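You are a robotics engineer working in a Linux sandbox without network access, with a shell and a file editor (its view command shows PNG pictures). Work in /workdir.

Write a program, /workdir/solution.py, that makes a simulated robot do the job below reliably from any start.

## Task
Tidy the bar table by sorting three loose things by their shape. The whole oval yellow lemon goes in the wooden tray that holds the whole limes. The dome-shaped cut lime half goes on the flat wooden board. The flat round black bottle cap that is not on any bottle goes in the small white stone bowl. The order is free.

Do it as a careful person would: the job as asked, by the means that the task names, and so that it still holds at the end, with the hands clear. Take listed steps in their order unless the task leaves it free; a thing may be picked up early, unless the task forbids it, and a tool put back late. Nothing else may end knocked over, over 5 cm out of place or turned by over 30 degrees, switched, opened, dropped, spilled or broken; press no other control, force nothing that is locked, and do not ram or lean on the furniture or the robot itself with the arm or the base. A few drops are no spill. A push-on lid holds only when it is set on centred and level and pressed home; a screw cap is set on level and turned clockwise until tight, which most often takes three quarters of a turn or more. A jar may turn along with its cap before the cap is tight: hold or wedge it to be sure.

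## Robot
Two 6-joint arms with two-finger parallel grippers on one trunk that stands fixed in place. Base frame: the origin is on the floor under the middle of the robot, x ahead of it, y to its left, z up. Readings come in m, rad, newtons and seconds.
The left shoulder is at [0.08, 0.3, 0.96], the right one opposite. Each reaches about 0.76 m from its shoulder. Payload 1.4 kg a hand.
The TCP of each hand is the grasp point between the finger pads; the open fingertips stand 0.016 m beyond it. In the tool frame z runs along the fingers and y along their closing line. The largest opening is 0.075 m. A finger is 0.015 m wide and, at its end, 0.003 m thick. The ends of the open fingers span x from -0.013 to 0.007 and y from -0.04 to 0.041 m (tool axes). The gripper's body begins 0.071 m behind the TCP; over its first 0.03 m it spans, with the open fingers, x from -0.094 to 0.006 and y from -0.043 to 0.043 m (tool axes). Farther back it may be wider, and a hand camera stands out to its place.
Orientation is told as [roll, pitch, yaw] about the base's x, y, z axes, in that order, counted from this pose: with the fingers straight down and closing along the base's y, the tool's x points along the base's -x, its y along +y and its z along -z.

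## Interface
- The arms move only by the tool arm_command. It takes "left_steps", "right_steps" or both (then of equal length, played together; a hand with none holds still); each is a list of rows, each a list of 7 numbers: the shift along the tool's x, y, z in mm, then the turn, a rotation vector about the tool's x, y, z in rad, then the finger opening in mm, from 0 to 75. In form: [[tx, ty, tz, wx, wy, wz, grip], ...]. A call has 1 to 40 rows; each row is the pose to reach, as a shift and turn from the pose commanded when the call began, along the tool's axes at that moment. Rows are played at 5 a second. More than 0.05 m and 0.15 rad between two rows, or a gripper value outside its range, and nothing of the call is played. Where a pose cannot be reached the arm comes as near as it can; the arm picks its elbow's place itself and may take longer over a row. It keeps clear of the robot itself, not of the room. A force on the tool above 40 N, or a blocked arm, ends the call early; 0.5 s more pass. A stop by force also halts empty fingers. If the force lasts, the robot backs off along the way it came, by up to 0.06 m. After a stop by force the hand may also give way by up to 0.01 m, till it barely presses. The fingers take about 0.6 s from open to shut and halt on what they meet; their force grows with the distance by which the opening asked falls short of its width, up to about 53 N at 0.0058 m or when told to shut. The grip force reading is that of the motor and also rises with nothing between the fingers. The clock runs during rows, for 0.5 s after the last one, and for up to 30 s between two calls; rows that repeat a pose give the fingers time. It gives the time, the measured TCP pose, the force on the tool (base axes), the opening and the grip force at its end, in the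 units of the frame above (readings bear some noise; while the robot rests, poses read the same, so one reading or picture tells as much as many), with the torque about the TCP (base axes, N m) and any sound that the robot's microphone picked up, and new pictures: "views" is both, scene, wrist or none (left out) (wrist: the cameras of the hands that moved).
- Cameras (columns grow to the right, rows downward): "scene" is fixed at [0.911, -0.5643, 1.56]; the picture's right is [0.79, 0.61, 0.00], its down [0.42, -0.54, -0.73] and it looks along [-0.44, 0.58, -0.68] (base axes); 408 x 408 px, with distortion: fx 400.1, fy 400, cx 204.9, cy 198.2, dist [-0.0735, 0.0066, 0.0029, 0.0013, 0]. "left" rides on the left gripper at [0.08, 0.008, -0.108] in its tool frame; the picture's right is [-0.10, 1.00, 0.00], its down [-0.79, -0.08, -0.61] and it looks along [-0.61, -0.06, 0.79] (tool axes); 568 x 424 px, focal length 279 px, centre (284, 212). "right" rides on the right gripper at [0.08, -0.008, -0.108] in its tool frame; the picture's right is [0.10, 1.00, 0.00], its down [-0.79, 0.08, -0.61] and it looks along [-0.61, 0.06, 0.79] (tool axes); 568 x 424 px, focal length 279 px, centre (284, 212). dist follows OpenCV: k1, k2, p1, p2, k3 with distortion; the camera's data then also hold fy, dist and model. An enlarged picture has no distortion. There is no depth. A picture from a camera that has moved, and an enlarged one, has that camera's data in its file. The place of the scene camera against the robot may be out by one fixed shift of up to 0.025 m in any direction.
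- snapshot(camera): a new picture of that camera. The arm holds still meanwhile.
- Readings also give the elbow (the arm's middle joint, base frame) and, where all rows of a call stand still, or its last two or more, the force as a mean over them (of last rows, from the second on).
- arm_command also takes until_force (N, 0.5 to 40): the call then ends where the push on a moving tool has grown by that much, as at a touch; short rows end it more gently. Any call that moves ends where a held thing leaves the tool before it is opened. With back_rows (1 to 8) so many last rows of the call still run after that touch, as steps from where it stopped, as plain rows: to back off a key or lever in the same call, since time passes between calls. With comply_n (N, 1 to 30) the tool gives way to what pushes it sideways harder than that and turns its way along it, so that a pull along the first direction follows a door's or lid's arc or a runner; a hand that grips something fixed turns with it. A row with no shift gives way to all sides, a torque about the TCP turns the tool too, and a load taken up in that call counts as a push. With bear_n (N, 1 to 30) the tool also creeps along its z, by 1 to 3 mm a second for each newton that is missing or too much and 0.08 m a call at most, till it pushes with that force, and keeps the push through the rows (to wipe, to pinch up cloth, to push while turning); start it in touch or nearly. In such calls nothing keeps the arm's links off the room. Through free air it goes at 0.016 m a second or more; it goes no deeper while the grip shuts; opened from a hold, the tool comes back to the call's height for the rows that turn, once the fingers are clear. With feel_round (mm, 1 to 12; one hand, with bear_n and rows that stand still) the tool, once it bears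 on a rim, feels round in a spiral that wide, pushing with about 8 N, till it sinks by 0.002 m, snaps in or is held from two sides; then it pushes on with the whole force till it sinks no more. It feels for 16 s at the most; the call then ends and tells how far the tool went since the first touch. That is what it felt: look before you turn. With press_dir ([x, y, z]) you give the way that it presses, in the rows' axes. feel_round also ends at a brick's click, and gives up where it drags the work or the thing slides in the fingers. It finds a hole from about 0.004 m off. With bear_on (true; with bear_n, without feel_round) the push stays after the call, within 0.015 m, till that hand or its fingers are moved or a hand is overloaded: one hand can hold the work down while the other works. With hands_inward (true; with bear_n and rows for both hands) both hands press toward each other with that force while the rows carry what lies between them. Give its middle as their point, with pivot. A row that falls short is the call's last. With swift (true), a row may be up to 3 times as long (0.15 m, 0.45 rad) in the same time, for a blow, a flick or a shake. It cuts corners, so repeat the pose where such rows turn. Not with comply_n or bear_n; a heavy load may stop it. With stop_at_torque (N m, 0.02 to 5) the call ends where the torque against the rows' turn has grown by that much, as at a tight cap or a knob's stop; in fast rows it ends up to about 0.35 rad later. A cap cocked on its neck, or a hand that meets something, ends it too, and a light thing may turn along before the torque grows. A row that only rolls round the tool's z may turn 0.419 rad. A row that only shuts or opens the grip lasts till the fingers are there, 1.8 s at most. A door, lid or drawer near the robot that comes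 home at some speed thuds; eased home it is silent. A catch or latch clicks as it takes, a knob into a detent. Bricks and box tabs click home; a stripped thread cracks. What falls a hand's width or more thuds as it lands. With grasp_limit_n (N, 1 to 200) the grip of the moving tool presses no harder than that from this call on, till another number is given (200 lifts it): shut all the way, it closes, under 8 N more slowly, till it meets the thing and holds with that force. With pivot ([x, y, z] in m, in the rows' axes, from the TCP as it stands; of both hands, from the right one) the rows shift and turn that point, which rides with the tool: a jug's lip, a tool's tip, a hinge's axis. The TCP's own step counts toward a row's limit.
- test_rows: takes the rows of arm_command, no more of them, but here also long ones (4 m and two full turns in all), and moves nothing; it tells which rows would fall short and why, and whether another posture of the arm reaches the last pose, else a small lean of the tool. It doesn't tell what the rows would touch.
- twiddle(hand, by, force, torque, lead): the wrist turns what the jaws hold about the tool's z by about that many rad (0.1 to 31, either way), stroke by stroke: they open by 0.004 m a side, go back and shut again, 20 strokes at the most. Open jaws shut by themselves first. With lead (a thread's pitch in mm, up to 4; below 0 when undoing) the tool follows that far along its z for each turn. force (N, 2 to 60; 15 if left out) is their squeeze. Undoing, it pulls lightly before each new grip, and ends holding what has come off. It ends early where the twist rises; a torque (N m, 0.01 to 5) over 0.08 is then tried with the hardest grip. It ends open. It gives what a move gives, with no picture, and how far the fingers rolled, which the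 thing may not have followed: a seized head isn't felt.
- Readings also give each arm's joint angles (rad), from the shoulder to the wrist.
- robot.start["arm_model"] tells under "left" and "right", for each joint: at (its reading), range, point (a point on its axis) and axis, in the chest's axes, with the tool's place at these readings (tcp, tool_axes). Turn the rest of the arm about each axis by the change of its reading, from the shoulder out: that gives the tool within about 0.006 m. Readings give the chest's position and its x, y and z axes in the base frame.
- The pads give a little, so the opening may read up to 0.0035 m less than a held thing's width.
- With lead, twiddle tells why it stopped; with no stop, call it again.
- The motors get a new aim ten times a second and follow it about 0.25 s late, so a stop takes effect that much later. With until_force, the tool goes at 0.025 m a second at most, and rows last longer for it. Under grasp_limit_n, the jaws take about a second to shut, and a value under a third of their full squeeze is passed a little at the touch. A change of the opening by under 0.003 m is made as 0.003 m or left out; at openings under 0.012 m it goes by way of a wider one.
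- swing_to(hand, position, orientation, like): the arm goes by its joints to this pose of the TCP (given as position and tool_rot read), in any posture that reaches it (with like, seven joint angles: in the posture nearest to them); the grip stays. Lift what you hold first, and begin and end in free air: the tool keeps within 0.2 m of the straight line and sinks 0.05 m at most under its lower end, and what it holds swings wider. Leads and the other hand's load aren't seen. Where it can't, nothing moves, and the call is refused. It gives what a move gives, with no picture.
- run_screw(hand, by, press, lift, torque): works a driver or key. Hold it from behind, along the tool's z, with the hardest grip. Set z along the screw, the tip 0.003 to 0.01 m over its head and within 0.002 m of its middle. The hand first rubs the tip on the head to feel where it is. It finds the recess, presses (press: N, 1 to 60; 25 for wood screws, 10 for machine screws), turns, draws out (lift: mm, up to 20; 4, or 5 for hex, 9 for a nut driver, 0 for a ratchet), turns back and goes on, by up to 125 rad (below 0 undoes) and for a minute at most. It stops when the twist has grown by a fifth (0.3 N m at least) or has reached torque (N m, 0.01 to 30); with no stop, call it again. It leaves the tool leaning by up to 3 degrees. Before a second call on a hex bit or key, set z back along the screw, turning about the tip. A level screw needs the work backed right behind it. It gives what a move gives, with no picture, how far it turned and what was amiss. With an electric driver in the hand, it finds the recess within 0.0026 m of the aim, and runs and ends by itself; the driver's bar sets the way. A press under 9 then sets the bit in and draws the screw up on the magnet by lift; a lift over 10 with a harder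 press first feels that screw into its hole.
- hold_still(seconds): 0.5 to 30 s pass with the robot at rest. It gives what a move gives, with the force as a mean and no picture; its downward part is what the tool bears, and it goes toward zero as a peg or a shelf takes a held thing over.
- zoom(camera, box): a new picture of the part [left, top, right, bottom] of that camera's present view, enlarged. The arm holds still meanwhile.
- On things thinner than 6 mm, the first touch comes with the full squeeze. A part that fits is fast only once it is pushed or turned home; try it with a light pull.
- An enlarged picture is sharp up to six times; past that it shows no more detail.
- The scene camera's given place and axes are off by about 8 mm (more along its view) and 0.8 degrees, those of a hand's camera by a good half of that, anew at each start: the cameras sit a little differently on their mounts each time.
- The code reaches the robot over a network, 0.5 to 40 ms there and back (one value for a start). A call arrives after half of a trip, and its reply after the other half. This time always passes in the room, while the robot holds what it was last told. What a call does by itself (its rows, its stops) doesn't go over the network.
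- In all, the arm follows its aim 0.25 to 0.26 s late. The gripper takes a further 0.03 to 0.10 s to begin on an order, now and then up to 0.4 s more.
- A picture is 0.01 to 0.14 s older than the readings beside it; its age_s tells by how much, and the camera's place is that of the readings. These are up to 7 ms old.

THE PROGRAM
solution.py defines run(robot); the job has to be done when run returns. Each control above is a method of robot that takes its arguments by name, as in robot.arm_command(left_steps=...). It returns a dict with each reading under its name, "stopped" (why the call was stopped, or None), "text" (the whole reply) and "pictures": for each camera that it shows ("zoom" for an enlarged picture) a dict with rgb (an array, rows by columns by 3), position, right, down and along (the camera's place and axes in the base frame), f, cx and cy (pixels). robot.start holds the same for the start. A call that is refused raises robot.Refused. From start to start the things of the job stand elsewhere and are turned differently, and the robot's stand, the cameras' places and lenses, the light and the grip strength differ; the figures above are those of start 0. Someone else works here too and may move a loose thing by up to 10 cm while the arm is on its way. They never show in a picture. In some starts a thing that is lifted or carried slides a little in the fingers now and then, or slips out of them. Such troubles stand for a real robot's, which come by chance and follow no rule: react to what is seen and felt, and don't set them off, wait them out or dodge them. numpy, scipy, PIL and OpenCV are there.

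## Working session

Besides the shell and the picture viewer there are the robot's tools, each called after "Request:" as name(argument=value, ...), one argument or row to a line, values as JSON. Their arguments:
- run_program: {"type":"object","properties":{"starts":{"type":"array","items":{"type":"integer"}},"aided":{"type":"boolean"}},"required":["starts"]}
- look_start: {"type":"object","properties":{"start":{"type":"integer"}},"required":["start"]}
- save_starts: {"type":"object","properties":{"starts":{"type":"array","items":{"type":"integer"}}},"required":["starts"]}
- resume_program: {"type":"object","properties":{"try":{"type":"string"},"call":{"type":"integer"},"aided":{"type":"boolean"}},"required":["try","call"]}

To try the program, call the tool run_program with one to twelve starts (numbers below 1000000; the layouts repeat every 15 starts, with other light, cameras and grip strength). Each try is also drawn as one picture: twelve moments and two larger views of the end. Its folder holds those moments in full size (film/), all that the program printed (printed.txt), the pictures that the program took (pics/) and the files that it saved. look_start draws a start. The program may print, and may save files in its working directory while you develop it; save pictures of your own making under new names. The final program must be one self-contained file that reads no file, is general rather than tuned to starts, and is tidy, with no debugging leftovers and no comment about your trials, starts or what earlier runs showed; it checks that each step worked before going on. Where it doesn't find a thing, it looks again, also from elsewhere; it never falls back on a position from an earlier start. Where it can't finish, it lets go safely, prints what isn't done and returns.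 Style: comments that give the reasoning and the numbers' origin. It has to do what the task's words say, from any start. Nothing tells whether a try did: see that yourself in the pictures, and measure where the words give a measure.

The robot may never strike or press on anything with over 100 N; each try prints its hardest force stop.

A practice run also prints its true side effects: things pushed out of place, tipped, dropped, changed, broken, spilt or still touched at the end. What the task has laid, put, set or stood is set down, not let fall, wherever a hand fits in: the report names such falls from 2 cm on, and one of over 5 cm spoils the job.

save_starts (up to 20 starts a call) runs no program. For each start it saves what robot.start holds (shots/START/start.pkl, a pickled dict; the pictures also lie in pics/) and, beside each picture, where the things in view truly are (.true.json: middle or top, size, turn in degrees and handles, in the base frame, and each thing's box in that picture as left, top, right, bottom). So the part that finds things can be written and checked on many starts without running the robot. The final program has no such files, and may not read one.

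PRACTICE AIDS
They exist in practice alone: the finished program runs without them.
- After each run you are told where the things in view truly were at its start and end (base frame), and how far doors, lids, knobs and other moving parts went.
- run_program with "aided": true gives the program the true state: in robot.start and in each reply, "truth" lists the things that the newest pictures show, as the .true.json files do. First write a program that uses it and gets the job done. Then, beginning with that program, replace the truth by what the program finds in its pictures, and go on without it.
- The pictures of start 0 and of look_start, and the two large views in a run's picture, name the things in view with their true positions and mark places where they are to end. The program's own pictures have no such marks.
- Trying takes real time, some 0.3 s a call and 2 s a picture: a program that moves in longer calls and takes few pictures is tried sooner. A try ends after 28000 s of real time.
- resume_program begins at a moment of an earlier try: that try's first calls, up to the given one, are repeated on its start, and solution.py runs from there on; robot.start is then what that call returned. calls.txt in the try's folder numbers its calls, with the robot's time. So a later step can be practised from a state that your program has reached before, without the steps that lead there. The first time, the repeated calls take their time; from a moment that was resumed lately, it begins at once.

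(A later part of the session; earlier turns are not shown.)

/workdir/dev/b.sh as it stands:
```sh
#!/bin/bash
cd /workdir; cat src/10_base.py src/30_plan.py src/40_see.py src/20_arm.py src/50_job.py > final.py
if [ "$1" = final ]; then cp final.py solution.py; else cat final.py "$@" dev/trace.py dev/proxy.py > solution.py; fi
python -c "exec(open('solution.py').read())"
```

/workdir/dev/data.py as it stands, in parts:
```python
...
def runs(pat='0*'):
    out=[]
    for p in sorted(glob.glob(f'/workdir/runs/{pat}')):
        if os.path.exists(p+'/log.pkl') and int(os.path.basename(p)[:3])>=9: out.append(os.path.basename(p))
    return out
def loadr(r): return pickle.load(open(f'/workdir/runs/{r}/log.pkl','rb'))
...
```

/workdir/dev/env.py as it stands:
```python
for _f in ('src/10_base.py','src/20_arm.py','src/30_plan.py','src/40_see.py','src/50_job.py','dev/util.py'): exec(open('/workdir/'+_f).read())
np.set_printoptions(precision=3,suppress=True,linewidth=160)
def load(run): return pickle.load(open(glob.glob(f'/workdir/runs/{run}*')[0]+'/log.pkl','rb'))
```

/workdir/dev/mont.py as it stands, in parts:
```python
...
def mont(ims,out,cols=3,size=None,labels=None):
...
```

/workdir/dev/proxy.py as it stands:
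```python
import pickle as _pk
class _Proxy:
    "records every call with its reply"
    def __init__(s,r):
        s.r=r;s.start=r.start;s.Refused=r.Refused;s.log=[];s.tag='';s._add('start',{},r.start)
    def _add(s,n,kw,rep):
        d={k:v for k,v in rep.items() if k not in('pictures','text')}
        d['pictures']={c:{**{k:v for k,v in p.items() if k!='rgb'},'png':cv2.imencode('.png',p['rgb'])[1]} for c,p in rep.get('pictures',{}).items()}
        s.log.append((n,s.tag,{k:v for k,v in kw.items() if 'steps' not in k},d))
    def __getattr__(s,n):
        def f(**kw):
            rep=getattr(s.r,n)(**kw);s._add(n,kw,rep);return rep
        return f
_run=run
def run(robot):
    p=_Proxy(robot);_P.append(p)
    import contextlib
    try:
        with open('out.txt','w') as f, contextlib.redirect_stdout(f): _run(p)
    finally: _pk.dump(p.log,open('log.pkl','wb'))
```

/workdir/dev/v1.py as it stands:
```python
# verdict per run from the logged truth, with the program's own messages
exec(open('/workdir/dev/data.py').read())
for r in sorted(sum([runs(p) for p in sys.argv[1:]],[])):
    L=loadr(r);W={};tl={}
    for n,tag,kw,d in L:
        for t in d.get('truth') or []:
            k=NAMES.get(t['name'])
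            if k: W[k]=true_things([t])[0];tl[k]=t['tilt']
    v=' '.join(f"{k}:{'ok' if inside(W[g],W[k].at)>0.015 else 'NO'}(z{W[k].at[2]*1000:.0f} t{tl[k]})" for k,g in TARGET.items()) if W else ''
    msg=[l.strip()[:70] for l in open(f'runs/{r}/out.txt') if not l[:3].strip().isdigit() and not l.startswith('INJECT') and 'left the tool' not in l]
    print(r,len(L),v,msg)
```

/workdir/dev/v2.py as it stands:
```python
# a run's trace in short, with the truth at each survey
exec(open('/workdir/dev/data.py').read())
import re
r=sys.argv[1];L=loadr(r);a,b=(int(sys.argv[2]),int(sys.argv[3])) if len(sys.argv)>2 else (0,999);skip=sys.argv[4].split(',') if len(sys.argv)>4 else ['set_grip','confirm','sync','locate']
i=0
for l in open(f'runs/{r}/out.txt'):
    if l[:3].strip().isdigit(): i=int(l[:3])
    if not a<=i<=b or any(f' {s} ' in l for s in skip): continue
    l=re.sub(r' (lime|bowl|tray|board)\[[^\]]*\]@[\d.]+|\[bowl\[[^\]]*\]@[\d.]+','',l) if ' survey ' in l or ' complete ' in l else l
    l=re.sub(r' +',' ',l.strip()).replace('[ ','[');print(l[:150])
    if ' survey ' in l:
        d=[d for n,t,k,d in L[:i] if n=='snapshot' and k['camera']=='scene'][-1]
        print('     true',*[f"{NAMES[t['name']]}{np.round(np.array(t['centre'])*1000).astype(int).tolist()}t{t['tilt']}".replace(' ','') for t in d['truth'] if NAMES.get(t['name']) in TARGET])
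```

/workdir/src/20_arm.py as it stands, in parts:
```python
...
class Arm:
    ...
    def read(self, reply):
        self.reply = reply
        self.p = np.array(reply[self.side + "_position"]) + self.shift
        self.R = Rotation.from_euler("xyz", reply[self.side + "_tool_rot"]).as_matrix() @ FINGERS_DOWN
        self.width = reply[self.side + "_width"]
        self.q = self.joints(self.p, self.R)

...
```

View /workdir/runs/026_start104/film.png

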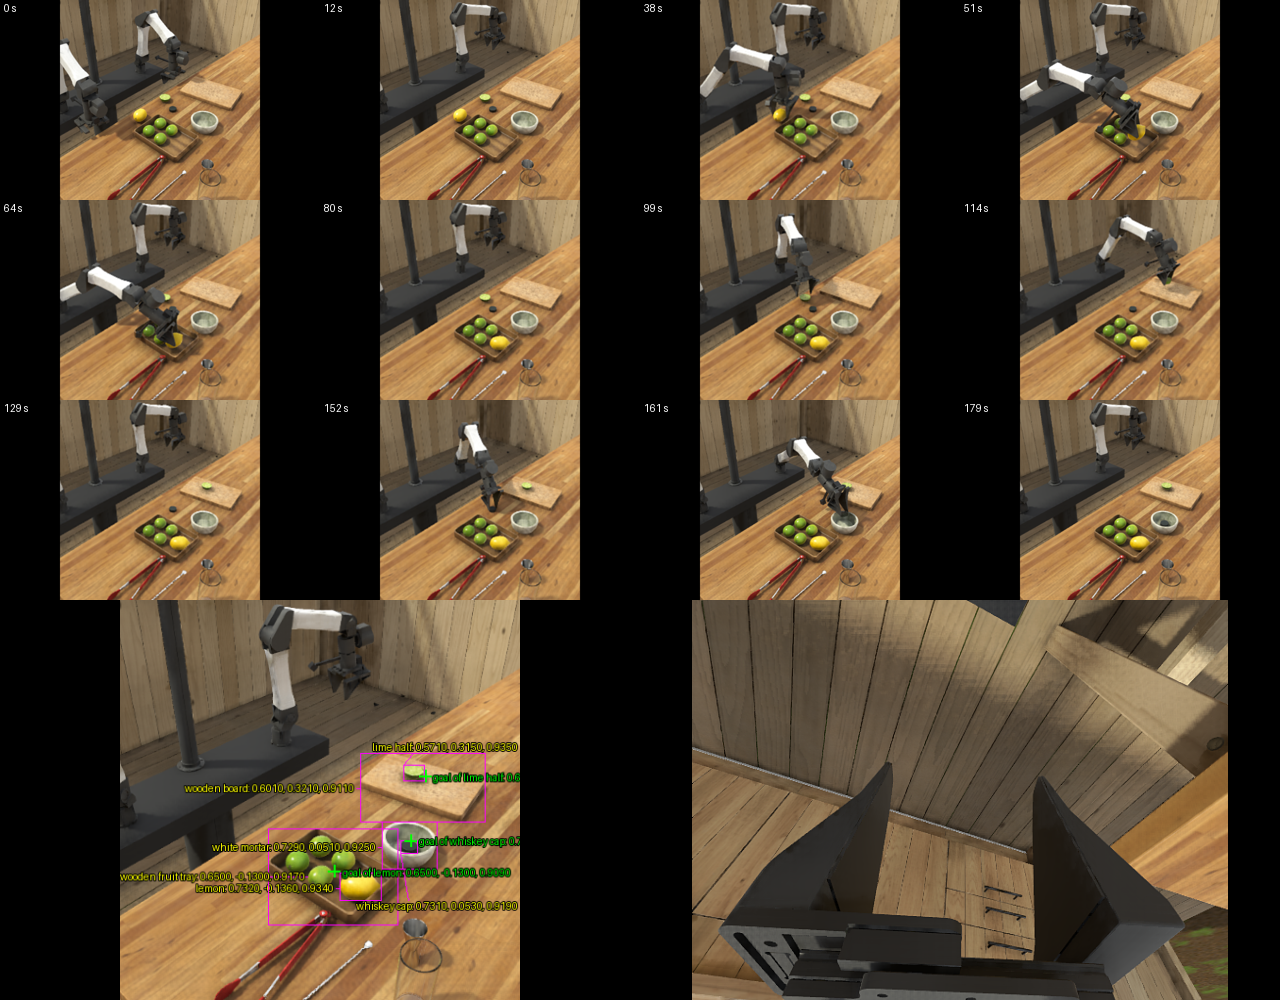

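```bash
cd /workdir && cp solution.py dev/solution_026.py && dev/b.sh
```

```text
(no output)
```

Request:
run_program(
  starts=[104],
  aided=true,
)

```text
start 104: the program ran to its end; ended at 182 s after 110 calls; force stops 0; side effects: none; picture: runs/027_start104/film.png
truly, at the start (base frame, m): lemon middle [0.469, -0.106, 0.928], turned -74.0 degrees; wooden fruit tray middle [0.65, -0.13, 0.917], turned 0.0 degrees; lime half middle [0.455, 0.093, 0.913], turned 116.0 degrees; wooden board middle [0.601, 0.321, 0.911], turned -172.0 degrees; whiskey cap middle [0.54, 0.055, 0.907], turned -70.0 degrees; white mortar middle [0.729, 0.051, 0.925], turned 24.0 degrees; lime middle [0.579, -0.163, 0.929], turned -82.0 degrees; lime middle [0.581, -0.088, 0.929], turned -92.0 degrees; lime middle [0.649, -0.165, 0.929], turned -82.0 degrees; lime middle [0.651, -0.09, 0.929], turned -92.0 degrees; tongs middle [0.745, -0.365, 0.915], turned -86.0 degrees
truly, at the end (base frame, m): lemon middle [0.731, -0.124, 0.934], turned 60.0 degrees; wooden fruit tray middle [0.65, -0.13, 0.917], turned 0.0 degrees; lime half middle [0.578, 0.312, 0.935], turned 143.0 degrees; wooden board middle [0.601, 0.321, 0.911], turned -172.0 degrees; whiskey cap middle [0.733, 0.051, 0.919], turned -69.0 degrees; white mortar middle [0.729, 0.051, 0.925], turned 24.0 degrees
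```

```bash
cd /workdir && cmp final.py dev/solution_026.py && echo "final.py == tested 026"; python dev/v1.py '027*'; python dev/v2.py 027_start104 20 55 | cut -c1-220; python dev/r6.py '027*' | head -3; cat dev/r1.py
```

```text
final.py == tested 026
027_start104 111 lemon:ok(z934 t36) half:ok(z935 t0) cap:ok(z919 t0) ['All three things are sorted.']
20 sight lemon[467 -133 935]@0.87 off [-3 -3 7] up [0. 0.] p [457 -131 988] shift [-3 -34 -5]
24 sight lemon[469 -131 927]@0.85 off [0 -2 -1] up [0. 0.] p [467 -127 962] shift [-1 -31 -11]
27 sight lemon[468 -130 925]@0.82 off [-2 -1 -3] up [0. 0.] p [469 -127 934] shift [0 -29 -10]
30 sight lemon[469 -130 928]@0.80 off [0 -1 0] up [0. 0.] p [467 -127 933] shift [1 -29 -7]
32 pick lemon[-4 0 5]@0.00 w 0.0546
33 track False tray[649 -149 917]@0.51
33 plan_release right 0.11 [712 -173 942] thing [717 -170 942] tilt 57 gap 1
37 track False tray[649 -149 917]@0.51
49 survey lift 0.008 changed 0.000 half[455 70 913]@0.96 lemon[732 -140 934]@0.91 cap[541 32 907]@0.86]
     true lemon[731,-124,934]t36 half[455,93,913]t0 cap[540,55,907]t0
49 plan_grasp left half 0.00 [452 72 922] tilt 26
49 plan_release left 0.03 [557 284 945] thing [560 284 936] tilt 25 gap 1
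49 plan_grasp left half 0.00 [452 72 922] tilt 26
52 sight half[450 63 903]@1.01 off [-5 -7 -10] up [2. -1.] p [429 86 975] shift [-3 -34 -5]
53 plan_grasp left half 0.00 [453 71 922] tilt 26
start104  lemon r cost 0.11 true-believed grasp [0 4 0]        release [ -2  10 -10]  servo [4 1 6]        drop 5   roll 19  tilt 50 F [-1.  0.  1.]
start104  half  l cost 0.03 true-believed grasp [ 2 -6  0]     release [ 3 -4  1]     servo [-1  0 -2]     drop 0   roll 1   tilt 2 F [-10.  -1.  -3.]
start104  cap   l cost 0.29 true-believed grasp [ 1 -2  0]     release [-3  1  2]     servo [-1 -2 -1]     drop 19  roll 7   tilt 24 F [-4.  2.  0.]
exec(open('/workdir/dev/data.py').read())
import sys
L=loadr(sys.argv[1]);a,b=int(sys.argv[2]),int(sys.argv[3])
for i,(n,tag,kw,d) in enumerate(L):
    if not a<=i<=b: continue
    s='right' if 'right' in tag else 'left'
    line=f"{i} {n} [{tag[:30]}] "
    if 'left_position' in d:
        for s in ('left','right'):
            if d[s+'_position'][0]>0.3: line+=f"t={d['t']} {s} {d[s+'_position']} rot {d[s+'_tool_rot']} F{d[s+'_force']} w{d[s+'_width']} {d.get('stopped')} {d.get('heard','')}"
    if d.get('truth'): line+='\n      '+' '.join(f"{t['name']}{np.round(np.array(t['centre'])*1000).astype(int)}" for t in d['truth'] if any(k in t['name'] for k in sys.argv[4:]))
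    print(line)
```

```bash
cd /workdir && python - <<'E'
exec(open('/workdir/dev/data.py').read())
for r in runs('0*'):
    L=loadr(r)
    for i,l in enumerate(L):
        if l[3].get('stopped'): print(r,i,l[1],'|',l[3]['stopped'][:90])
E
```

```text
011_start14 71 cap lifted | stopped in row 10 (left hand): the held thing left the tool; the commanded pose is now the
011_start6 70 cap lifted | stopped in row 14 (left hand): the held thing left the tool; the commanded pose is now the
```

```bash
cd /workdir && python dev/r1.py 027_start104 30 44 lemon lime | cut -c1-260; echo; python dev/r1.py 023_start74 36 47 lemon | cut -c1-230
```

```text
30 arm_command [set_grip right] t=50.3 right [0.4653, -0.0987, 0.9394] rot [0.108, 0.019, -1.238] F[-4.2, -1.3, 0.3] w0.0547 None 
      lemon[ 469 -106  928] lime half[455  93 913] lime[581 -88 929] lime[ 579 -163  929] lime[651 -90 929] lime[ 649 -165  929]
31 hold_still [set_grip right] t=51.3 right [0.4653, -0.0986, 0.9396] rot [0.108, 0.019, -1.238] F[-0.4, 0.2, 0.2] w0.0546 None 
      lemon[ 469 -106  928] lime half[455  93 913] lime[581 -88 929] lime[ 579 -163  929] lime[651 -90 929] lime[ 649 -165  929]
32 snapshot [track tray] 
      lemon[ 469 -106  928] lime half[455  93 913] lime[581 -88 929] lime[ 579 -163  929] lime[651 -90 929] lime[ 649 -165  929]
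33 arm_command [plan_release right lemon[-4  0] t=62.6 right [0.6947, -0.1436, 1.0173] rot [-0.658, -0.888, 1.021] F[-6.1, -0.3, -0.3] w0.0546 None 
      lemon[ 701 -139 1000] lime half[455  93 913] lime[ 649 -165  929] lime[651 -90 929] lime[ 579 -163  929] lime[581 -88 929]
34 arm_command [plan_release right lemon[-4  0] t=63.5 right [0.7079, -0.1449, 1.0242] rot [-0.808, -0.869, 1.185] F[-6.2, -1.5, -1.6] w0.0546 None 
      lemon[ 715 -140 1007] lime half[455  93 913] lime[ 649 -165  929] lime[651 -90 929] lime[ 579 -163  929] lime[581 -88 929]
35 hold_still [plan_release right lemon[-4  0] t=64.5 right [0.7079, -0.1449, 1.0243] rot [-0.808, -0.869, 1.185] F[-3.5, -0.7, -0.5] w0.0546 None 
      lemon[ 715 -140 1007] lime half[455  93 913] lime[ 649 -165  929] lime[651 -90 929] lime[ 579 -163  929] lime[581 -88 929]
36 snapshot [track tray] 
      lemon[ 715 -140 1007] lime half[455  93 913] lime[ 649 -165  929] lime[651 -90 929] lime[ 579 -163  929] lime[581 -88 929]
37 arm_command [track tray] t=68.2 right [0.7123, -0.1454, 0.9566] rot [-0.696, -0.798, 1.102] F[-11.3, -3.9, -3.0] w0.0546 None 
      lemon[ 718 -141  940] lime half[455  93 913] lime[ 649 -165  929] lime[651 -90 929] lime[ 579 -163  929] lime[581 -88 929]
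38 hold_still [track tray] t=69.2 right [0.7124, -0.1454, 0.9568] rot [-0.696, -0.799, 1.102] F[-9.6, -1.9, -0.5] w0.0546 None 
      lemon[ 718 -141  940] lime half[455  93 913] lime[ 649 -165  929] lime[651 -90 929] lime[ 579 -163  929] lime[581 -88 929]
39 arm_command [track tray] t=70.5 right [0.7147, -0.1446, 0.9556] rot [-0.711, -0.806, 1.116] F[-1.2, 0.5, 0.6] w0.0546 None 
      lemon[ 720 -140  939] lime half[455  93 913] lime[ 649 -165  929] lime[651 -90 929] lime[ 579 -163  929] lime[581 -88 929]
40 arm_command [set_grip right] t=72.0 right [0.7133, -0.1451, 0.9544] rot [-0.703, -0.796, 1.108] F[6.3, 1.4, 0.8] w0.0706 None 
      lemon[ 731 -126  936] lime half[455  93 913] lime[ 649 -166  929] lime[651 -86 929] lime[ 580 -163  929] lime[582 -88 929]
41 arm_command [set_grip right] t=73.9 right [0.6799, -0.1534, 0.9738] rot [-0.697, -0.792, 1.105] F[7.8, 1.4, 0.4] w0.0706 None 
      lemon[ 731 -124  934] lime half[455  93 913] lime[ 649 -165  929] lime[650 -86 929] lime[ 579 -163  929] lime[582 -88 929]
42 arm_command [set_grip right] 
      lemon[ 731 -124  934] lime half[455  93 913]
43 swing_to [sync right] 
      lemon[ 731 -124  934] lime half[455  93 913]
44 arm_command [set_grip right] 
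      lemon[ 731 -124  934] lime half[455  93 913]

36 hold_still [set_grip right] t=49.9 right [0.4711, -0.1019, 0.9368] rot [-0.127, -0.066, 1.888] F[-1.9, -1.9, 0.3] w0.0547 None 
      lemon[ 468 -107  928]
37 snapshot [track tray] 
      lemon[ 468 -107  928]
38 arm_command [plan_release right lemon[-3  0] t=59.2 right [0.7117, -0.1428, 0.9959] rot [-0.607, -0.953, 1.052] F[-1.2, 0.2, 0.6] w0.0547 None 
      lemon[ 718 -137  982]
39 hold_still [plan_release right lemon[-3  0] t=60.2 right [0.7117, -0.1429, 0.9959] rot [-0.607, -0.953, 1.052] F[-1.4, 0.5, -1.1] w0.0547 None 
      lemon[ 718 -137  982]
40 snapshot [track tray] 
      lemon[ 718 -137  982]
41 arm_command [track tray] t=62.9 right [0.7122, -0.1451, 0.9585] rot [-0.543, -0.916, 0.984] F[-2.0, -0.9, 2.6] w0.0547 None 
      lemon[ 718 -140  945]
42 hold_still [track tray] t=63.9 right [0.7122, -0.1449, 0.9583] rot [-0.541, -0.916, 0.985] F[-4.7, -0.6, 3.0] w0.0547 None 
      lemon[ 718 -140  945]
43 arm_command [track tray] t=65.6 right [0.7123, -0.144, 0.9578] rot [-0.541, -0.916, 0.985] F[-1.7, -0.5, 3.5] w0.0547 None 
      lemon[ 718 -140  945]
44 arm_command [set_grip right] t=66.9 right [0.7149, -0.1428, 0.9598] rot [-0.553, -0.925, 0.995] F[-10.6, -2.5, 0.2] w0.0711 None 
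      lemon[ 732 -126  935]
45 arm_command [set_grip right] t=69.0 right [0.685, -0.1527, 0.9723] rot [-0.546, -0.923, 1.0] F[13.0, 3.2, 1.9] w0.0711 None 
      lemon[ 732 -126  935]
46 arm_command [set_grip right] 
      lemon[ 732 -126  935]
47 swing_to [sync right] 
      lemon[ 732 -126  935]
```

```bash
cd /workdir && cat dev/mont.py; python - <<'E'
import cv2,numpy as np,json
d='runs/026_start104/'
ims=[]
for f in ('pics/037_scene.png','pics/043_scene.png','pics/047_scene.png'):
    im=cv2.imread(d+f)[200:340,130:310]
    ims.append(cv2.resize(im,None,fx=3,fy=3,interpolation=cv2.INTER_CUBIC))
cv2.imwrite('dev/v.png',np.hstack(ims))
E
```

```text
import sys,cv2,numpy as np
def mont(ims,out,cols=3,size=None,labels=None):
    if size: ims=[cv2.resize(i,size,interpolation=cv2.INTER_AREA) for i in ims]
    h=max(i.shape[0] for i in ims);w=max(i.shape[1] for i in ims)
    rows=(len(ims)+cols-1)//cols
    M=np.zeros((rows*h,cols*w,3),np.uint8)
    for k,i in enumerate(ims):
        y,x=k//cols*h,k%cols*w
        M[y:y+i.shape[0],x:x+i.shape[1]]=i
        if labels: cv2.putText(M,labels[k],(x+3,y+14),0,.5,(255,0,255),1,cv2.LINE_AA)
    cv2.imwrite(out,M)
if __name__=='__main__':
    cols=int(sys.argv[1]);fs=sys.argv[2:]
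    mont([cv2.imread(f) for f in fs],'/workdir/dev/v.png',cols,labels=[f.split('/')[-1][:-4] for f in fs])
```

View /workdir/dev/v.png

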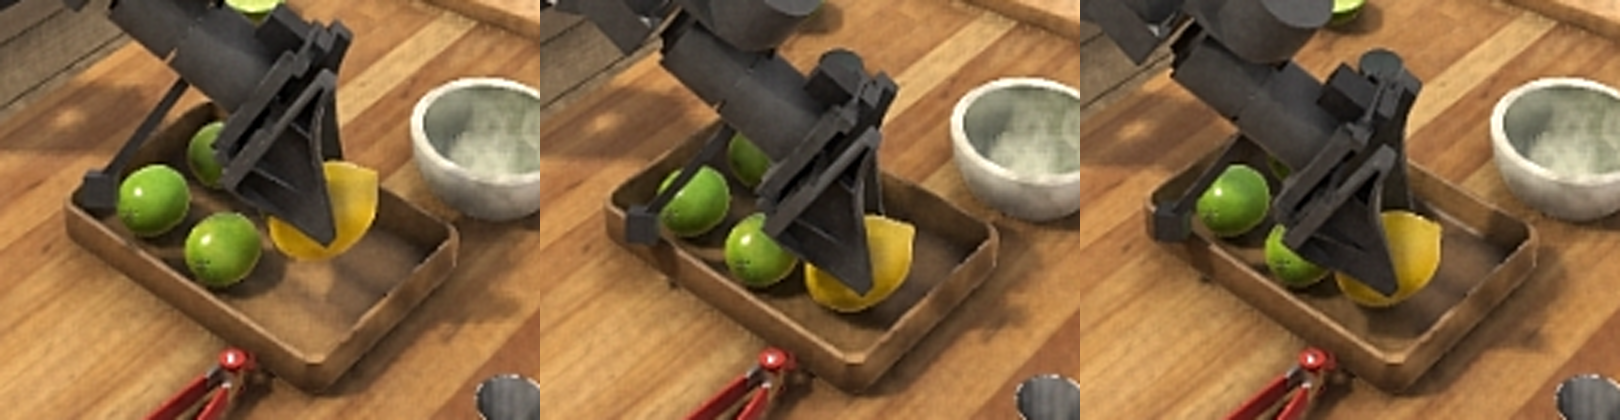

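```bash
cd /workdir && dev/b.sh final && cmp solution.py dev/solution_026.py && cmp solution.py runs/026_start104/solution.py && echo restored
```

```text
restored
```

Request:
run_program(
  starts=[113,114,2015,3031,4047,5063,6079,7095,8111,9127,10143,11159],
)

```text
start 113: the program ran to its end; ended at 170 s after 104 calls; force stops 0; side effects: none; picture: runs/028_start113/film.png
truly, at the start (base frame, m): lemon middle [0.442, -0.227, 0.928], turned -36.0 degrees; wooden fruit tray middle [0.65, -0.23, 0.917], turned 0.0 degrees; lime half middle [0.461, -0.083, 0.913], turned 173.0 degrees; wooden board middle [0.594, 0.237, 0.911], turned -177.0 degrees; whiskey cap middle [0.54, -0.045, 0.907], turned -70.0 degrees; white mortar middle [0.714, -0.045, 0.925], turned -110.0 degrees; lime middle [0.579, -0.263, 0.929], turned -82.0 degrees; lime middle [0.581, -0.188, 0.929], turned -92.0 degrees; lime middle [0.649, -0.265, 0.929], turned -82.0 degrees; lime middle [0.651, -0.19, 0.929], turned -92.0 degrees
truly, at the end (base frame, m): lemon middle [0.729, -0.233, 0.934], turned 56.0 degrees; wooden fruit tray middle [0.65, -0.23, 0.917], turned 0.0 degrees; lime half middle [0.568, 0.226, 0.935], turned -150.0 degrees; wooden board middle [0.594, 0.237, 0.911], turned -177.0 degrees; whiskey cap middle [0.725, -0.051, 0.919], turned -80.0 degrees; white mortar middle [0.714, -0.046, 0.925], turned -110.0 degrees
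All three things are sorted.

start 114: the program ran to its end; ended at 168 s after 107 calls; force stops 0; side effects: none; picture: runs/028_start114/film.png
truly, at the start (base frame, m): lemon middle [0.493, -0.021, 0.928], turned 157.0 degrees; wooden fruit tray middle [0.7, -0.18, 0.917], turned 0.0 degrees; lime half middle [0.498, 0.09, 0.913], turned 11.0 degrees; wooden board middle [0.717, 0.26, 0.911], turned -180.0 degrees; whiskey cap middle [0.59, 0.005, 0.907], turned -70.0 degrees; white mortar middle [0.755, -0.002, 0.925], turned -179.0 degrees; lime middle [0.629, -0.213, 0.929], turned -82.0 degrees; lime middle [0.631, -0.138, 0.929], turned -92.0 degrees; lime middle [0.699, -0.215, 0.929], turned -82.0 degrees; lime middle [0.701, -0.14, 0.929], turned -92.0 degrees; tongs middle [0.795, -0.415, 0.915], turned -86.0 degrees
truly, at the end (base frame, m): lemon middle [0.782, -0.195, 0.934], turned -128.0 degrees; wooden fruit tray middle [0.7, -0.18, 0.917], turned 0.0 degrees; lime half middle [0.649, 0.263, 0.935], turned 36.0 degrees; wooden board middle [0.717, 0.26, 0.911], turned -179.0 degrees; whiskey cap middle [0.74, 0.002, 0.919], turned -79.0 degrees; white mortar middle [0.755, -0.002, 0.925], turned -179.0 degrees
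All three things are sorted.

start 2015: the program ran to its end; ended at 176 s after 112 calls; force stops 0; side effects: none; picture: runs/028_start2015/film.png
truly, at the start (base frame, m): lemon middle [0.463, -0.055, 0.928], turned 99.0 degrees; wooden fruit tray middle [0.556, -0.291, 0.917], turned -9.0 degrees; lime half middle [0.455, 0.092, 0.913], turned 111.0 degrees; wooden board middle [0.654, 0.228, 0.911], turned 95.0 degrees; whiskey cap middle [0.54, -0.045, 0.907], turned -70.0 degrees; white mortar middle [0.702, -0.033, 0.925], turned -174.0 degrees; lime middle [0.481, -0.312, 0.929], turned -91.0 degrees; lime middle [0.495, -0.239, 0.929], turned -101.0 degrees; lime middle [0.55, -0.325, 0.929], turned -91.0 degrees; lime middle [0.563, -0.252, 0.929], turned -101.0 degrees
truly, at the end (base frame, m): lemon middle [0.624, -0.331, 0.934], turned 45.0 degrees; wooden fruit tray middle [0.556, -0.291, 0.917], turned -9.0 degrees; lime half middle [0.634, 0.296, 0.935], turned 141.0 degrees; wooden board middle [0.654, 0.228, 0.911], turned 95.0 degrees; whiskey cap middle [0.719, -0.02, 0.919], turned -80.0 degrees; white mortar middle [0.702, -0.033, 0.925], turned -174.0 degrees; lime middle [0.481, -0.312, 0.929], turned -91.0 degrees
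All three things are sorted.

start 3031: the program ran to its end; ended at 166 s after 96 calls; force stops 0; side effects: none; picture: runs/028_start3031/film.png
truly, at the start (base frame, m): lemon middle [0.457, -0.045, 0.928], turned 139.0 degrees; wooden fruit tray middle [0.65, -0.13, 0.917], turned 0.0 degrees; lime half middle [0.441, 0.18, 0.913], turned 30.0 degrees; wooden board middle [0.639, 0.313, 0.911], turned 96.0 degrees; whiskey cap middle [0.54, 0.055, 0.907], turned -70.0 degrees; white mortar middle [0.67, 0.05, 0.925], turned -90.0 degrees; lime middle [0.579, -0.163, 0.929], turned -82.0 degrees; lime middle [0.581, -0.088, 0.929], turned -92.0 degrees; lime middle [0.649, -0.165, 0.929], turned -82.0 degrees; lime middle [0.651, -0.09, 0.929], turned -92.0 degrees; tongs middle [0.745, -0.365, 0.915], turned -86.0 degrees
truly, at the end (base frame, m): lemon middle [0.73, -0.137, 0.938], turned 41.0 degrees; wooden fruit tray middle [0.65, -0.13, 0.917], turned 0.0 degrees; lime half middle [0.618, 0.363, 0.935], turned 54.0 degrees; wooden board middle [0.639, 0.313, 0.911], turned 96.0 degrees; whiskey cap middle [0.689, 0.039, 0.919], turned -67.0 degrees; white mortar middle [0.67, 0.05, 0.925], turned -90.0 degrees
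All three things are sorted.

start 4047: the program ran to its end; ended at 169 s after 103 calls; force stops 0; side effects: none; picture: runs/028_start4047/film.png
truly, at the start (base frame, m): lemon middle [0.418, -0.273, 0.928], turned -93.0 degrees; wooden fruit tray middle [0.6, -0.28, 0.917], turned 0.0 degrees; lime half middle [0.397, -0.071, 0.913], turned -162.0 degrees; wooden board middle [0.578, 0.103, 0.911], turned -174.0 degrees; whiskey cap middle [0.49, -0.095, 0.907], turned -70.0 degrees; white mortar middle [0.755, -0.105, 0.925], turned 14.0 degrees; lime middle [0.529, -0.313, 0.929], turned -82.0 degrees; lime middle [0.531, -0.238, 0.929], turned -92.0 degrees; lime middle [0.599, -0.315, 0.929], turned -82.0 degrees; lime middle [0.601, -0.24, 0.929], turned -92.0 degrees; tongs middle [0.695, -0.515, 0.915], turned -86.0 degrees
truly, at the end (base frame, m): lemon middle [0.673, -0.273, 0.935], turned -108.0 degrees; wooden fruit tray middle [0.6, -0.28, 0.917], turned 0.0 degrees; lime half middle [0.506, 0.098, 0.935], turned -130.0 degrees; wooden board middle [0.578, 0.103, 0.911], turned -174.0 degrees; whiskey cap middle [0.758, -0.098, 0.919], turned -86.0 degrees; white mortar middle [0.754, -0.105, 0.925], turned 15.0 degrees; lime middle [0.529, -0.313, 0.929], turned -82.0 degrees
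All three things are sorted.

start 5063: the program ran to its end; ended at 177 s after 114 calls; force stops 0; side effects: none; picture: runs/028_start5063/film.png
truly, at the start (base frame, m): lemon middle [0.442, -0.227, 0.928], turned -36.0 degrees; wooden fruit tray middle [0.65, -0.23, 0.917], turned 0.0 degrees; lime half middle [0.461, -0.083, 0.913], turned 173.0 degrees; wooden board middle [0.594, 0.237, 0.911], turned -177.0 degrees; whiskey cap middle [0.54, -0.045, 0.907], turned -70.0 degrees; white mortar middle [0.714, -0.045, 0.925], turned -110.0 degrees; lime middle [0.579, -0.263, 0.929], turned -82.0 degrees; lime middle [0.581, -0.188, 0.929], turned -92.0 degrees; lime middle [0.649, -0.265, 0.929], turned -82.0 degrees; lime middle [0.651, -0.19, 0.929], turned -92.0 degrees
truly, at the end (base frame, m): lemon middle [0.729, -0.238, 0.934], turned 52.0 degrees; wooden fruit tray middle [0.65, -0.23, 0.917], turned 0.0 degrees; lime half middle [0.551, 0.231, 0.935], turned -151.0 degrees; wooden board middle [0.594, 0.237, 0.911], turned -177.0 degrees; whiskey cap middle [0.724, -0.044, 0.919], turned -83.0 degrees; white mortar middle [0.714, -0.045, 0.925], turned -109.0 degrees
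All three things are sorted.

start 6079: the program ran to its end; ended at 172 s after 117 calls; force stops 0; side effects: none; picture: runs/028_start6079/film.png
truly, at the start (base frame, m): lemon middle [0.512, -0.165, 0.928], turned 66.0 degrees; wooden fruit tray middle [0.7, -0.18, 0.917], turned 0.0 degrees; lime half middle [0.495, 0.114, 0.913], turned -156.0 degrees; wooden board middle [0.71, 0.2, 0.911], turned 0.0 degrees; whiskey cap middle [0.59, 0.005, 0.907], turned -70.0 degrees; white mortar middle [0.746, 0.003, 0.925], turned 180.0 degrees; lime middle [0.629, -0.213, 0.929], turned -82.0 degrees; lime middle [0.631, -0.138, 0.929], turned -92.0 degrees; lime middle [0.699, -0.215, 0.929], turned -82.0 degrees; lime middle [0.701, -0.14, 0.929], turned -92.0 degrees; tongs middle [0.795, -0.415, 0.915], turned -86.0 degrees
truly, at the end (base frame, m): lemon middle [0.776, -0.177, 0.934], turned 33.0 degrees; wooden fruit tray middle [0.701, -0.18, 0.917], turned 0.0 degrees; lime half middle [0.679, 0.147, 0.935], turned -142.0 degrees; wooden board middle [0.71, 0.2, 0.911], turned 0.0 degrees; whiskey cap middle [0.734, 0.002, 0.919], turned -65.0 degrees; white mortar middle [0.746, 0.003, 0.925], turned -180.0 degrees
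All three things are sorted.

start 7095: the program ran to its end; ended at 182 s after 118 calls; force stops 0; side effects: none; picture: runs/028_start7095/film.png
truly, at the start (base frame, m): lemon middle [0.508, -0.197, 0.928], turned 44.0 degrees; wooden fruit tray middle [0.7, -0.18, 0.917], turned 0.0 degrees; lime half middle [0.505, -0.003, 0.913], turned 86.0 degrees; wooden board middle [0.672, 0.275, 0.911], turned 101.0 degrees; whiskey cap middle [0.59, 0.005, 0.907], turned -70.0 degrees; white mortar middle [0.72, 0.0, 0.925], turned -90.0 degrees; lime middle [0.629, -0.213, 0.929], turned -82.0 degrees; lime middle [0.631, -0.138, 0.929], turned -92.0 degrees; lime middle [0.699, -0.215, 0.929], turned -82.0 degrees; lime middle [0.701, -0.14, 0.929], turned -92.0 degrees; tongs middle [0.795, -0.415, 0.915], turned -86.0 degrees
truly, at the end (base frame, m): lemon middle [0.78, -0.19, 0.936], turned 46.0 degrees; wooden fruit tray middle [0.7, -0.18, 0.917], turned 0.0 degrees; lime half middle [0.641, 0.32, 0.935], turned 127.0 degrees; wooden board middle [0.672, 0.275, 0.911], turned 101.0 degrees; whiskey cap middle [0.725, 0.009, 0.919], turned -75.0 degrees; white mortar middle [0.72, 0.0, 0.925], turned -90.0 degrees
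All three things are sorted.

start 8111: the program ran to its end; ended at 176 s after 110 calls; force stops 0; side effects: none; picture: runs/028_start8111/film.png
truly, at the start (base frame, m): lemon middle [0.454, -0.179, 0.928], turned 103.0 degrees; wooden fruit tray middle [0.65, -0.18, 0.917], turned 0.0 degrees; lime half middle [0.431, 0.044, 0.913], turned -102.0 degrees; wooden board middle [0.625, 0.284, 0.911], turned 2.0 degrees; whiskey cap middle [0.54, 0.005, 0.907], turned -70.0 degrees; white mortar middle [0.698, 0.001, 0.925], turned 84.0 degrees; lime middle [0.579, -0.213, 0.929], turned -82.0 degrees; lime middle [0.581, -0.138, 0.929], turned -92.0 degrees; lime middle [0.649, -0.215, 0.929], turned -82.0 degrees; lime middle [0.651, -0.14, 0.929], turned -92.0 degrees
truly, at the end (base frame, m): lemon middle [0.733, -0.2, 0.937], turned 58.0 degrees; wooden fruit tray middle [0.65, -0.18, 0.917], turned 0.0 degrees; lime half middle [0.566, 0.293, 0.935], turned -67.0 degrees; wooden board middle [0.625, 0.284, 0.911], turned 2.0 degrees; whiskey cap middle [0.709, 0.001, 0.919], turned -101.0 degrees; white mortar middle [0.698, 0.001, 0.925], turned 84.0 degrees
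All three things are sorted.

start 9127: the program ran to its end; ended at 182 s after 120 calls; force stops 0; side effects: none; picture: runs/028_start9127/film.png
truly, at the start (base frame, m): lemon middle [0.492, -0.077, 0.928], turned 38.0 degrees; wooden fruit tray middle [0.608, -0.264, 0.917], turned -17.0 degrees; lime half middle [0.494, 0.139, 0.913], turned -127.0 degrees; wooden board middle [0.704, 0.215, 0.911], turned 3.0 degrees; whiskey cap middle [0.59, 0.005, 0.907], turned -70.0 degrees; white mortar middle [0.696, 0.017, 0.925], turned -174.0 degrees; lime middle [0.53, -0.275, 0.929], turned -99.0 degrees; lime middle [0.555, -0.204, 0.929], turned -109.0 degrees; lime middle [0.597, -0.297, 0.929], turned -99.0 degrees; lime middle [0.621, -0.226, 0.929], turned -109.0 degrees
truly, at the end (base frame, m): lemon middle [0.674, -0.315, 0.934], turned 33.0 degrees; wooden fruit tray middle [0.608, -0.264, 0.917], turned -17.0 degrees; lime half middle [0.636, 0.225, 0.935], turned -135.0 degrees; wooden board middle [0.704, 0.215, 0.911], turned 3.0 degrees; whiskey cap middle [0.703, 0.01, 0.919], turned -55.0 degrees; white mortar middle [0.696, 0.017, 0.925], turned -174.0 degrees
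All three things are sorted.

start 10143: the program ran to its end; ended at 188 s after 116 calls; force stops 0; side effects: none; picture: runs/028_start10143/film.png
truly, at the start (base frame, m): lemon middle [0.464, -0.132, 0.928], turned 123.0 degrees; wooden fruit tray middle [0.65, -0.13, 0.917], turned 0.0 degrees; lime half middle [0.456, 0.045, 0.913], turned 130.0 degrees; wooden board middle [0.557, 0.357, 0.911], turned -99.0 degrees; whiskey cap middle [0.54, 0.055, 0.907], turned -70.0 degrees; white mortar middle [0.692, 0.04, 0.925], turned 100.0 degrees; lime middle [0.579, -0.163, 0.929], turned -82.0 degrees; lime middle [0.581, -0.088, 0.929], turned -92.0 degrees; lime middle [0.649, -0.165, 0.929], turned -82.0 degrees; lime middle [0.651, -0.09, 0.929], turned -92.0 degrees; tongs middle [0.745, -0.365, 0.915], turned -86.0 degrees
truly, at the end (base frame, m): lemon middle [0.732, -0.142, 0.935], turned -132.0 degrees; wooden fruit tray middle [0.65, -0.13, 0.917], turned 0.0 degrees; lime half middle [0.567, 0.303, 0.935], turned 163.0 degrees; wooden board middle [0.557, 0.357, 0.911], turned -99.0 degrees; whiskey cap middle [0.709, 0.031, 0.919], turned -81.0 degrees; white mortar middle [0.692, 0.04, 0.925], turned 100.0 degrees
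All three things are sorted.

start 11159: the program ran to its end; ended at 170 s after 109 calls; force stops 0; side effects: none; picture: runs/028_start11159/film.png
truly, at the start (base frame, m): lemon middle [0.469, -0.106, 0.928], turned -74.0 degrees; wooden fruit tray middle [0.65, -0.13, 0.917], turned 0.0 degrees; lime half middle [0.455, 0.093, 0.913], turned 116.0 degrees; wooden board middle [0.601, 0.321, 0.911], turned -172.0 degrees; whiskey cap middle [0.54, 0.055, 0.907], turned -70.0 degrees; white mortar middle [0.729, 0.051, 0.925], turned 24.0 degrees; lime middle [0.579, -0.163, 0.929], turned -82.0 degrees; lime middle [0.581, -0.088, 0.929], turned -92.0 degrees; lime middle [0.649, -0.165, 0.929], turned -82.0 degrees; lime middle [0.651, -0.09, 0.929], turned -92.0 degrees; tongs middle [0.745, -0.365, 0.915], turned -86.0 degrees
truly, at the end (base frame, m): lemon middle [0.731, -0.125, 0.935], turned -123.0 degrees; wooden fruit tray middle [0.65, -0.13, 0.917], turned 0.0 degrees; lime half middle [0.569, 0.306, 0.935], turned 143.0 degrees; wooden board middle [0.601, 0.321, 0.911], turned -172.0 degrees; whiskey cap middle [0.728, 0.05, 0.919], turned -72.0 degrees; white mortar middle [0.728, 0.051, 0.925], turned 23.0 degrees
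All three things are sorted.
```

```bash
cd /workdir && python - <<'E'
import glob,cv2,sys
sys.path.insert(0,'dev')
from mont import mont
ds=sorted(glob.glob('runs/028_*'),key=lambda d:int(d.split('start')[1]))
ims=[cv2.imread(sorted(glob.glob(d+'/film/*.png'))[-1]) for d in ds]
mont(ims,'dev/v.png',4,(380,380),[d.split('_')[1] for d in ds])
E
cat runs/02[568]_*/printed.txt | sort | uniq -c; cmp solution.py runs/028_start11159/solution.py && echo same; grep -nE "print\(|open\(|pickle|truth|import |trial|debug|TODO" solution.py; grep -nE "#.*\b(start|starts|run|runs|tried)\b" solution.py
```

```text
     25 All three things are sorted.
      1 lemon: right arm: stopped in row 7 (right hand): the arm was blocked (hand on something outside); the commanded pose is now the measured one
same
9:from contextlib import suppress
10:from dataclasses import dataclass, replace
12:import cv2
13:import numpy as np
14:from scipy.spatial.transform import Rotation
1049:                print(f"{kind}: {trouble}")
1066:                print(f"{kind}: {trouble}")
1231:        print(f"Not done: {NOT_DONE[kind]}.")
1233:        print("All three things are sorted.")
42:    axes: np.ndarray         # columns; x runs along the thing's length
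159:    # straight edge at x = 0.007 and a curved one that runs out to the rail.
821:# and others up to 0.6. The tray's thin rim gives less, as do a board that runs
```

View /workdir/dev/v.png

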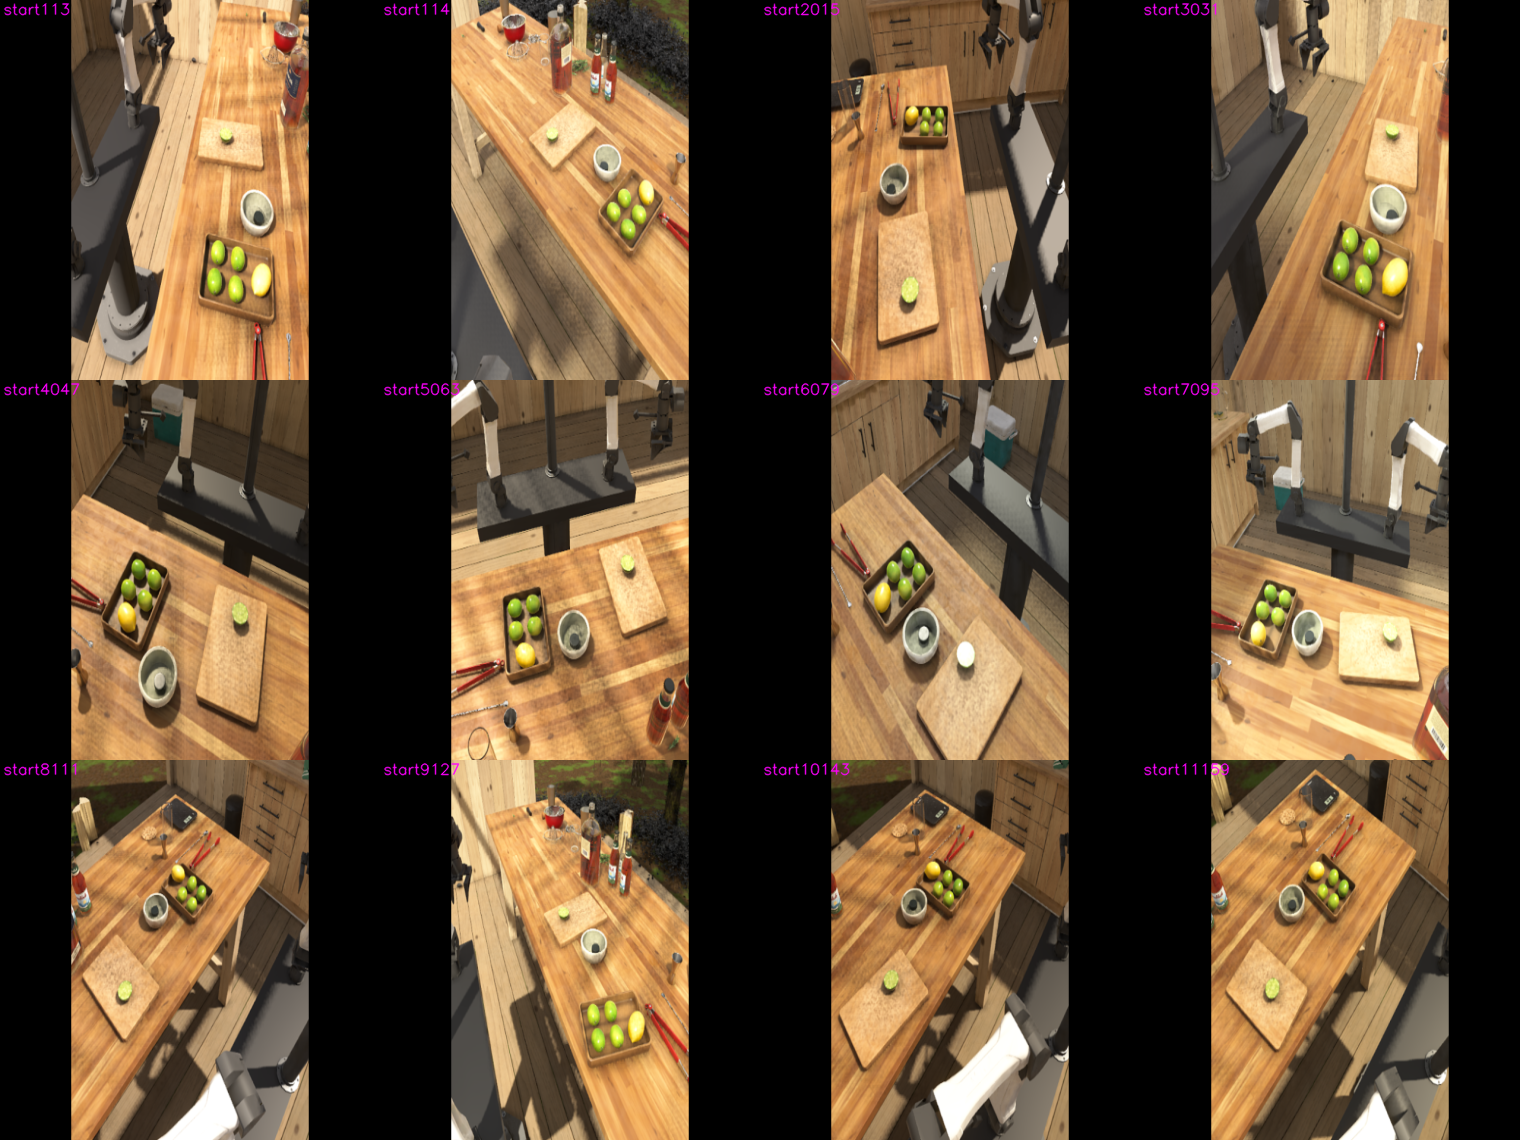

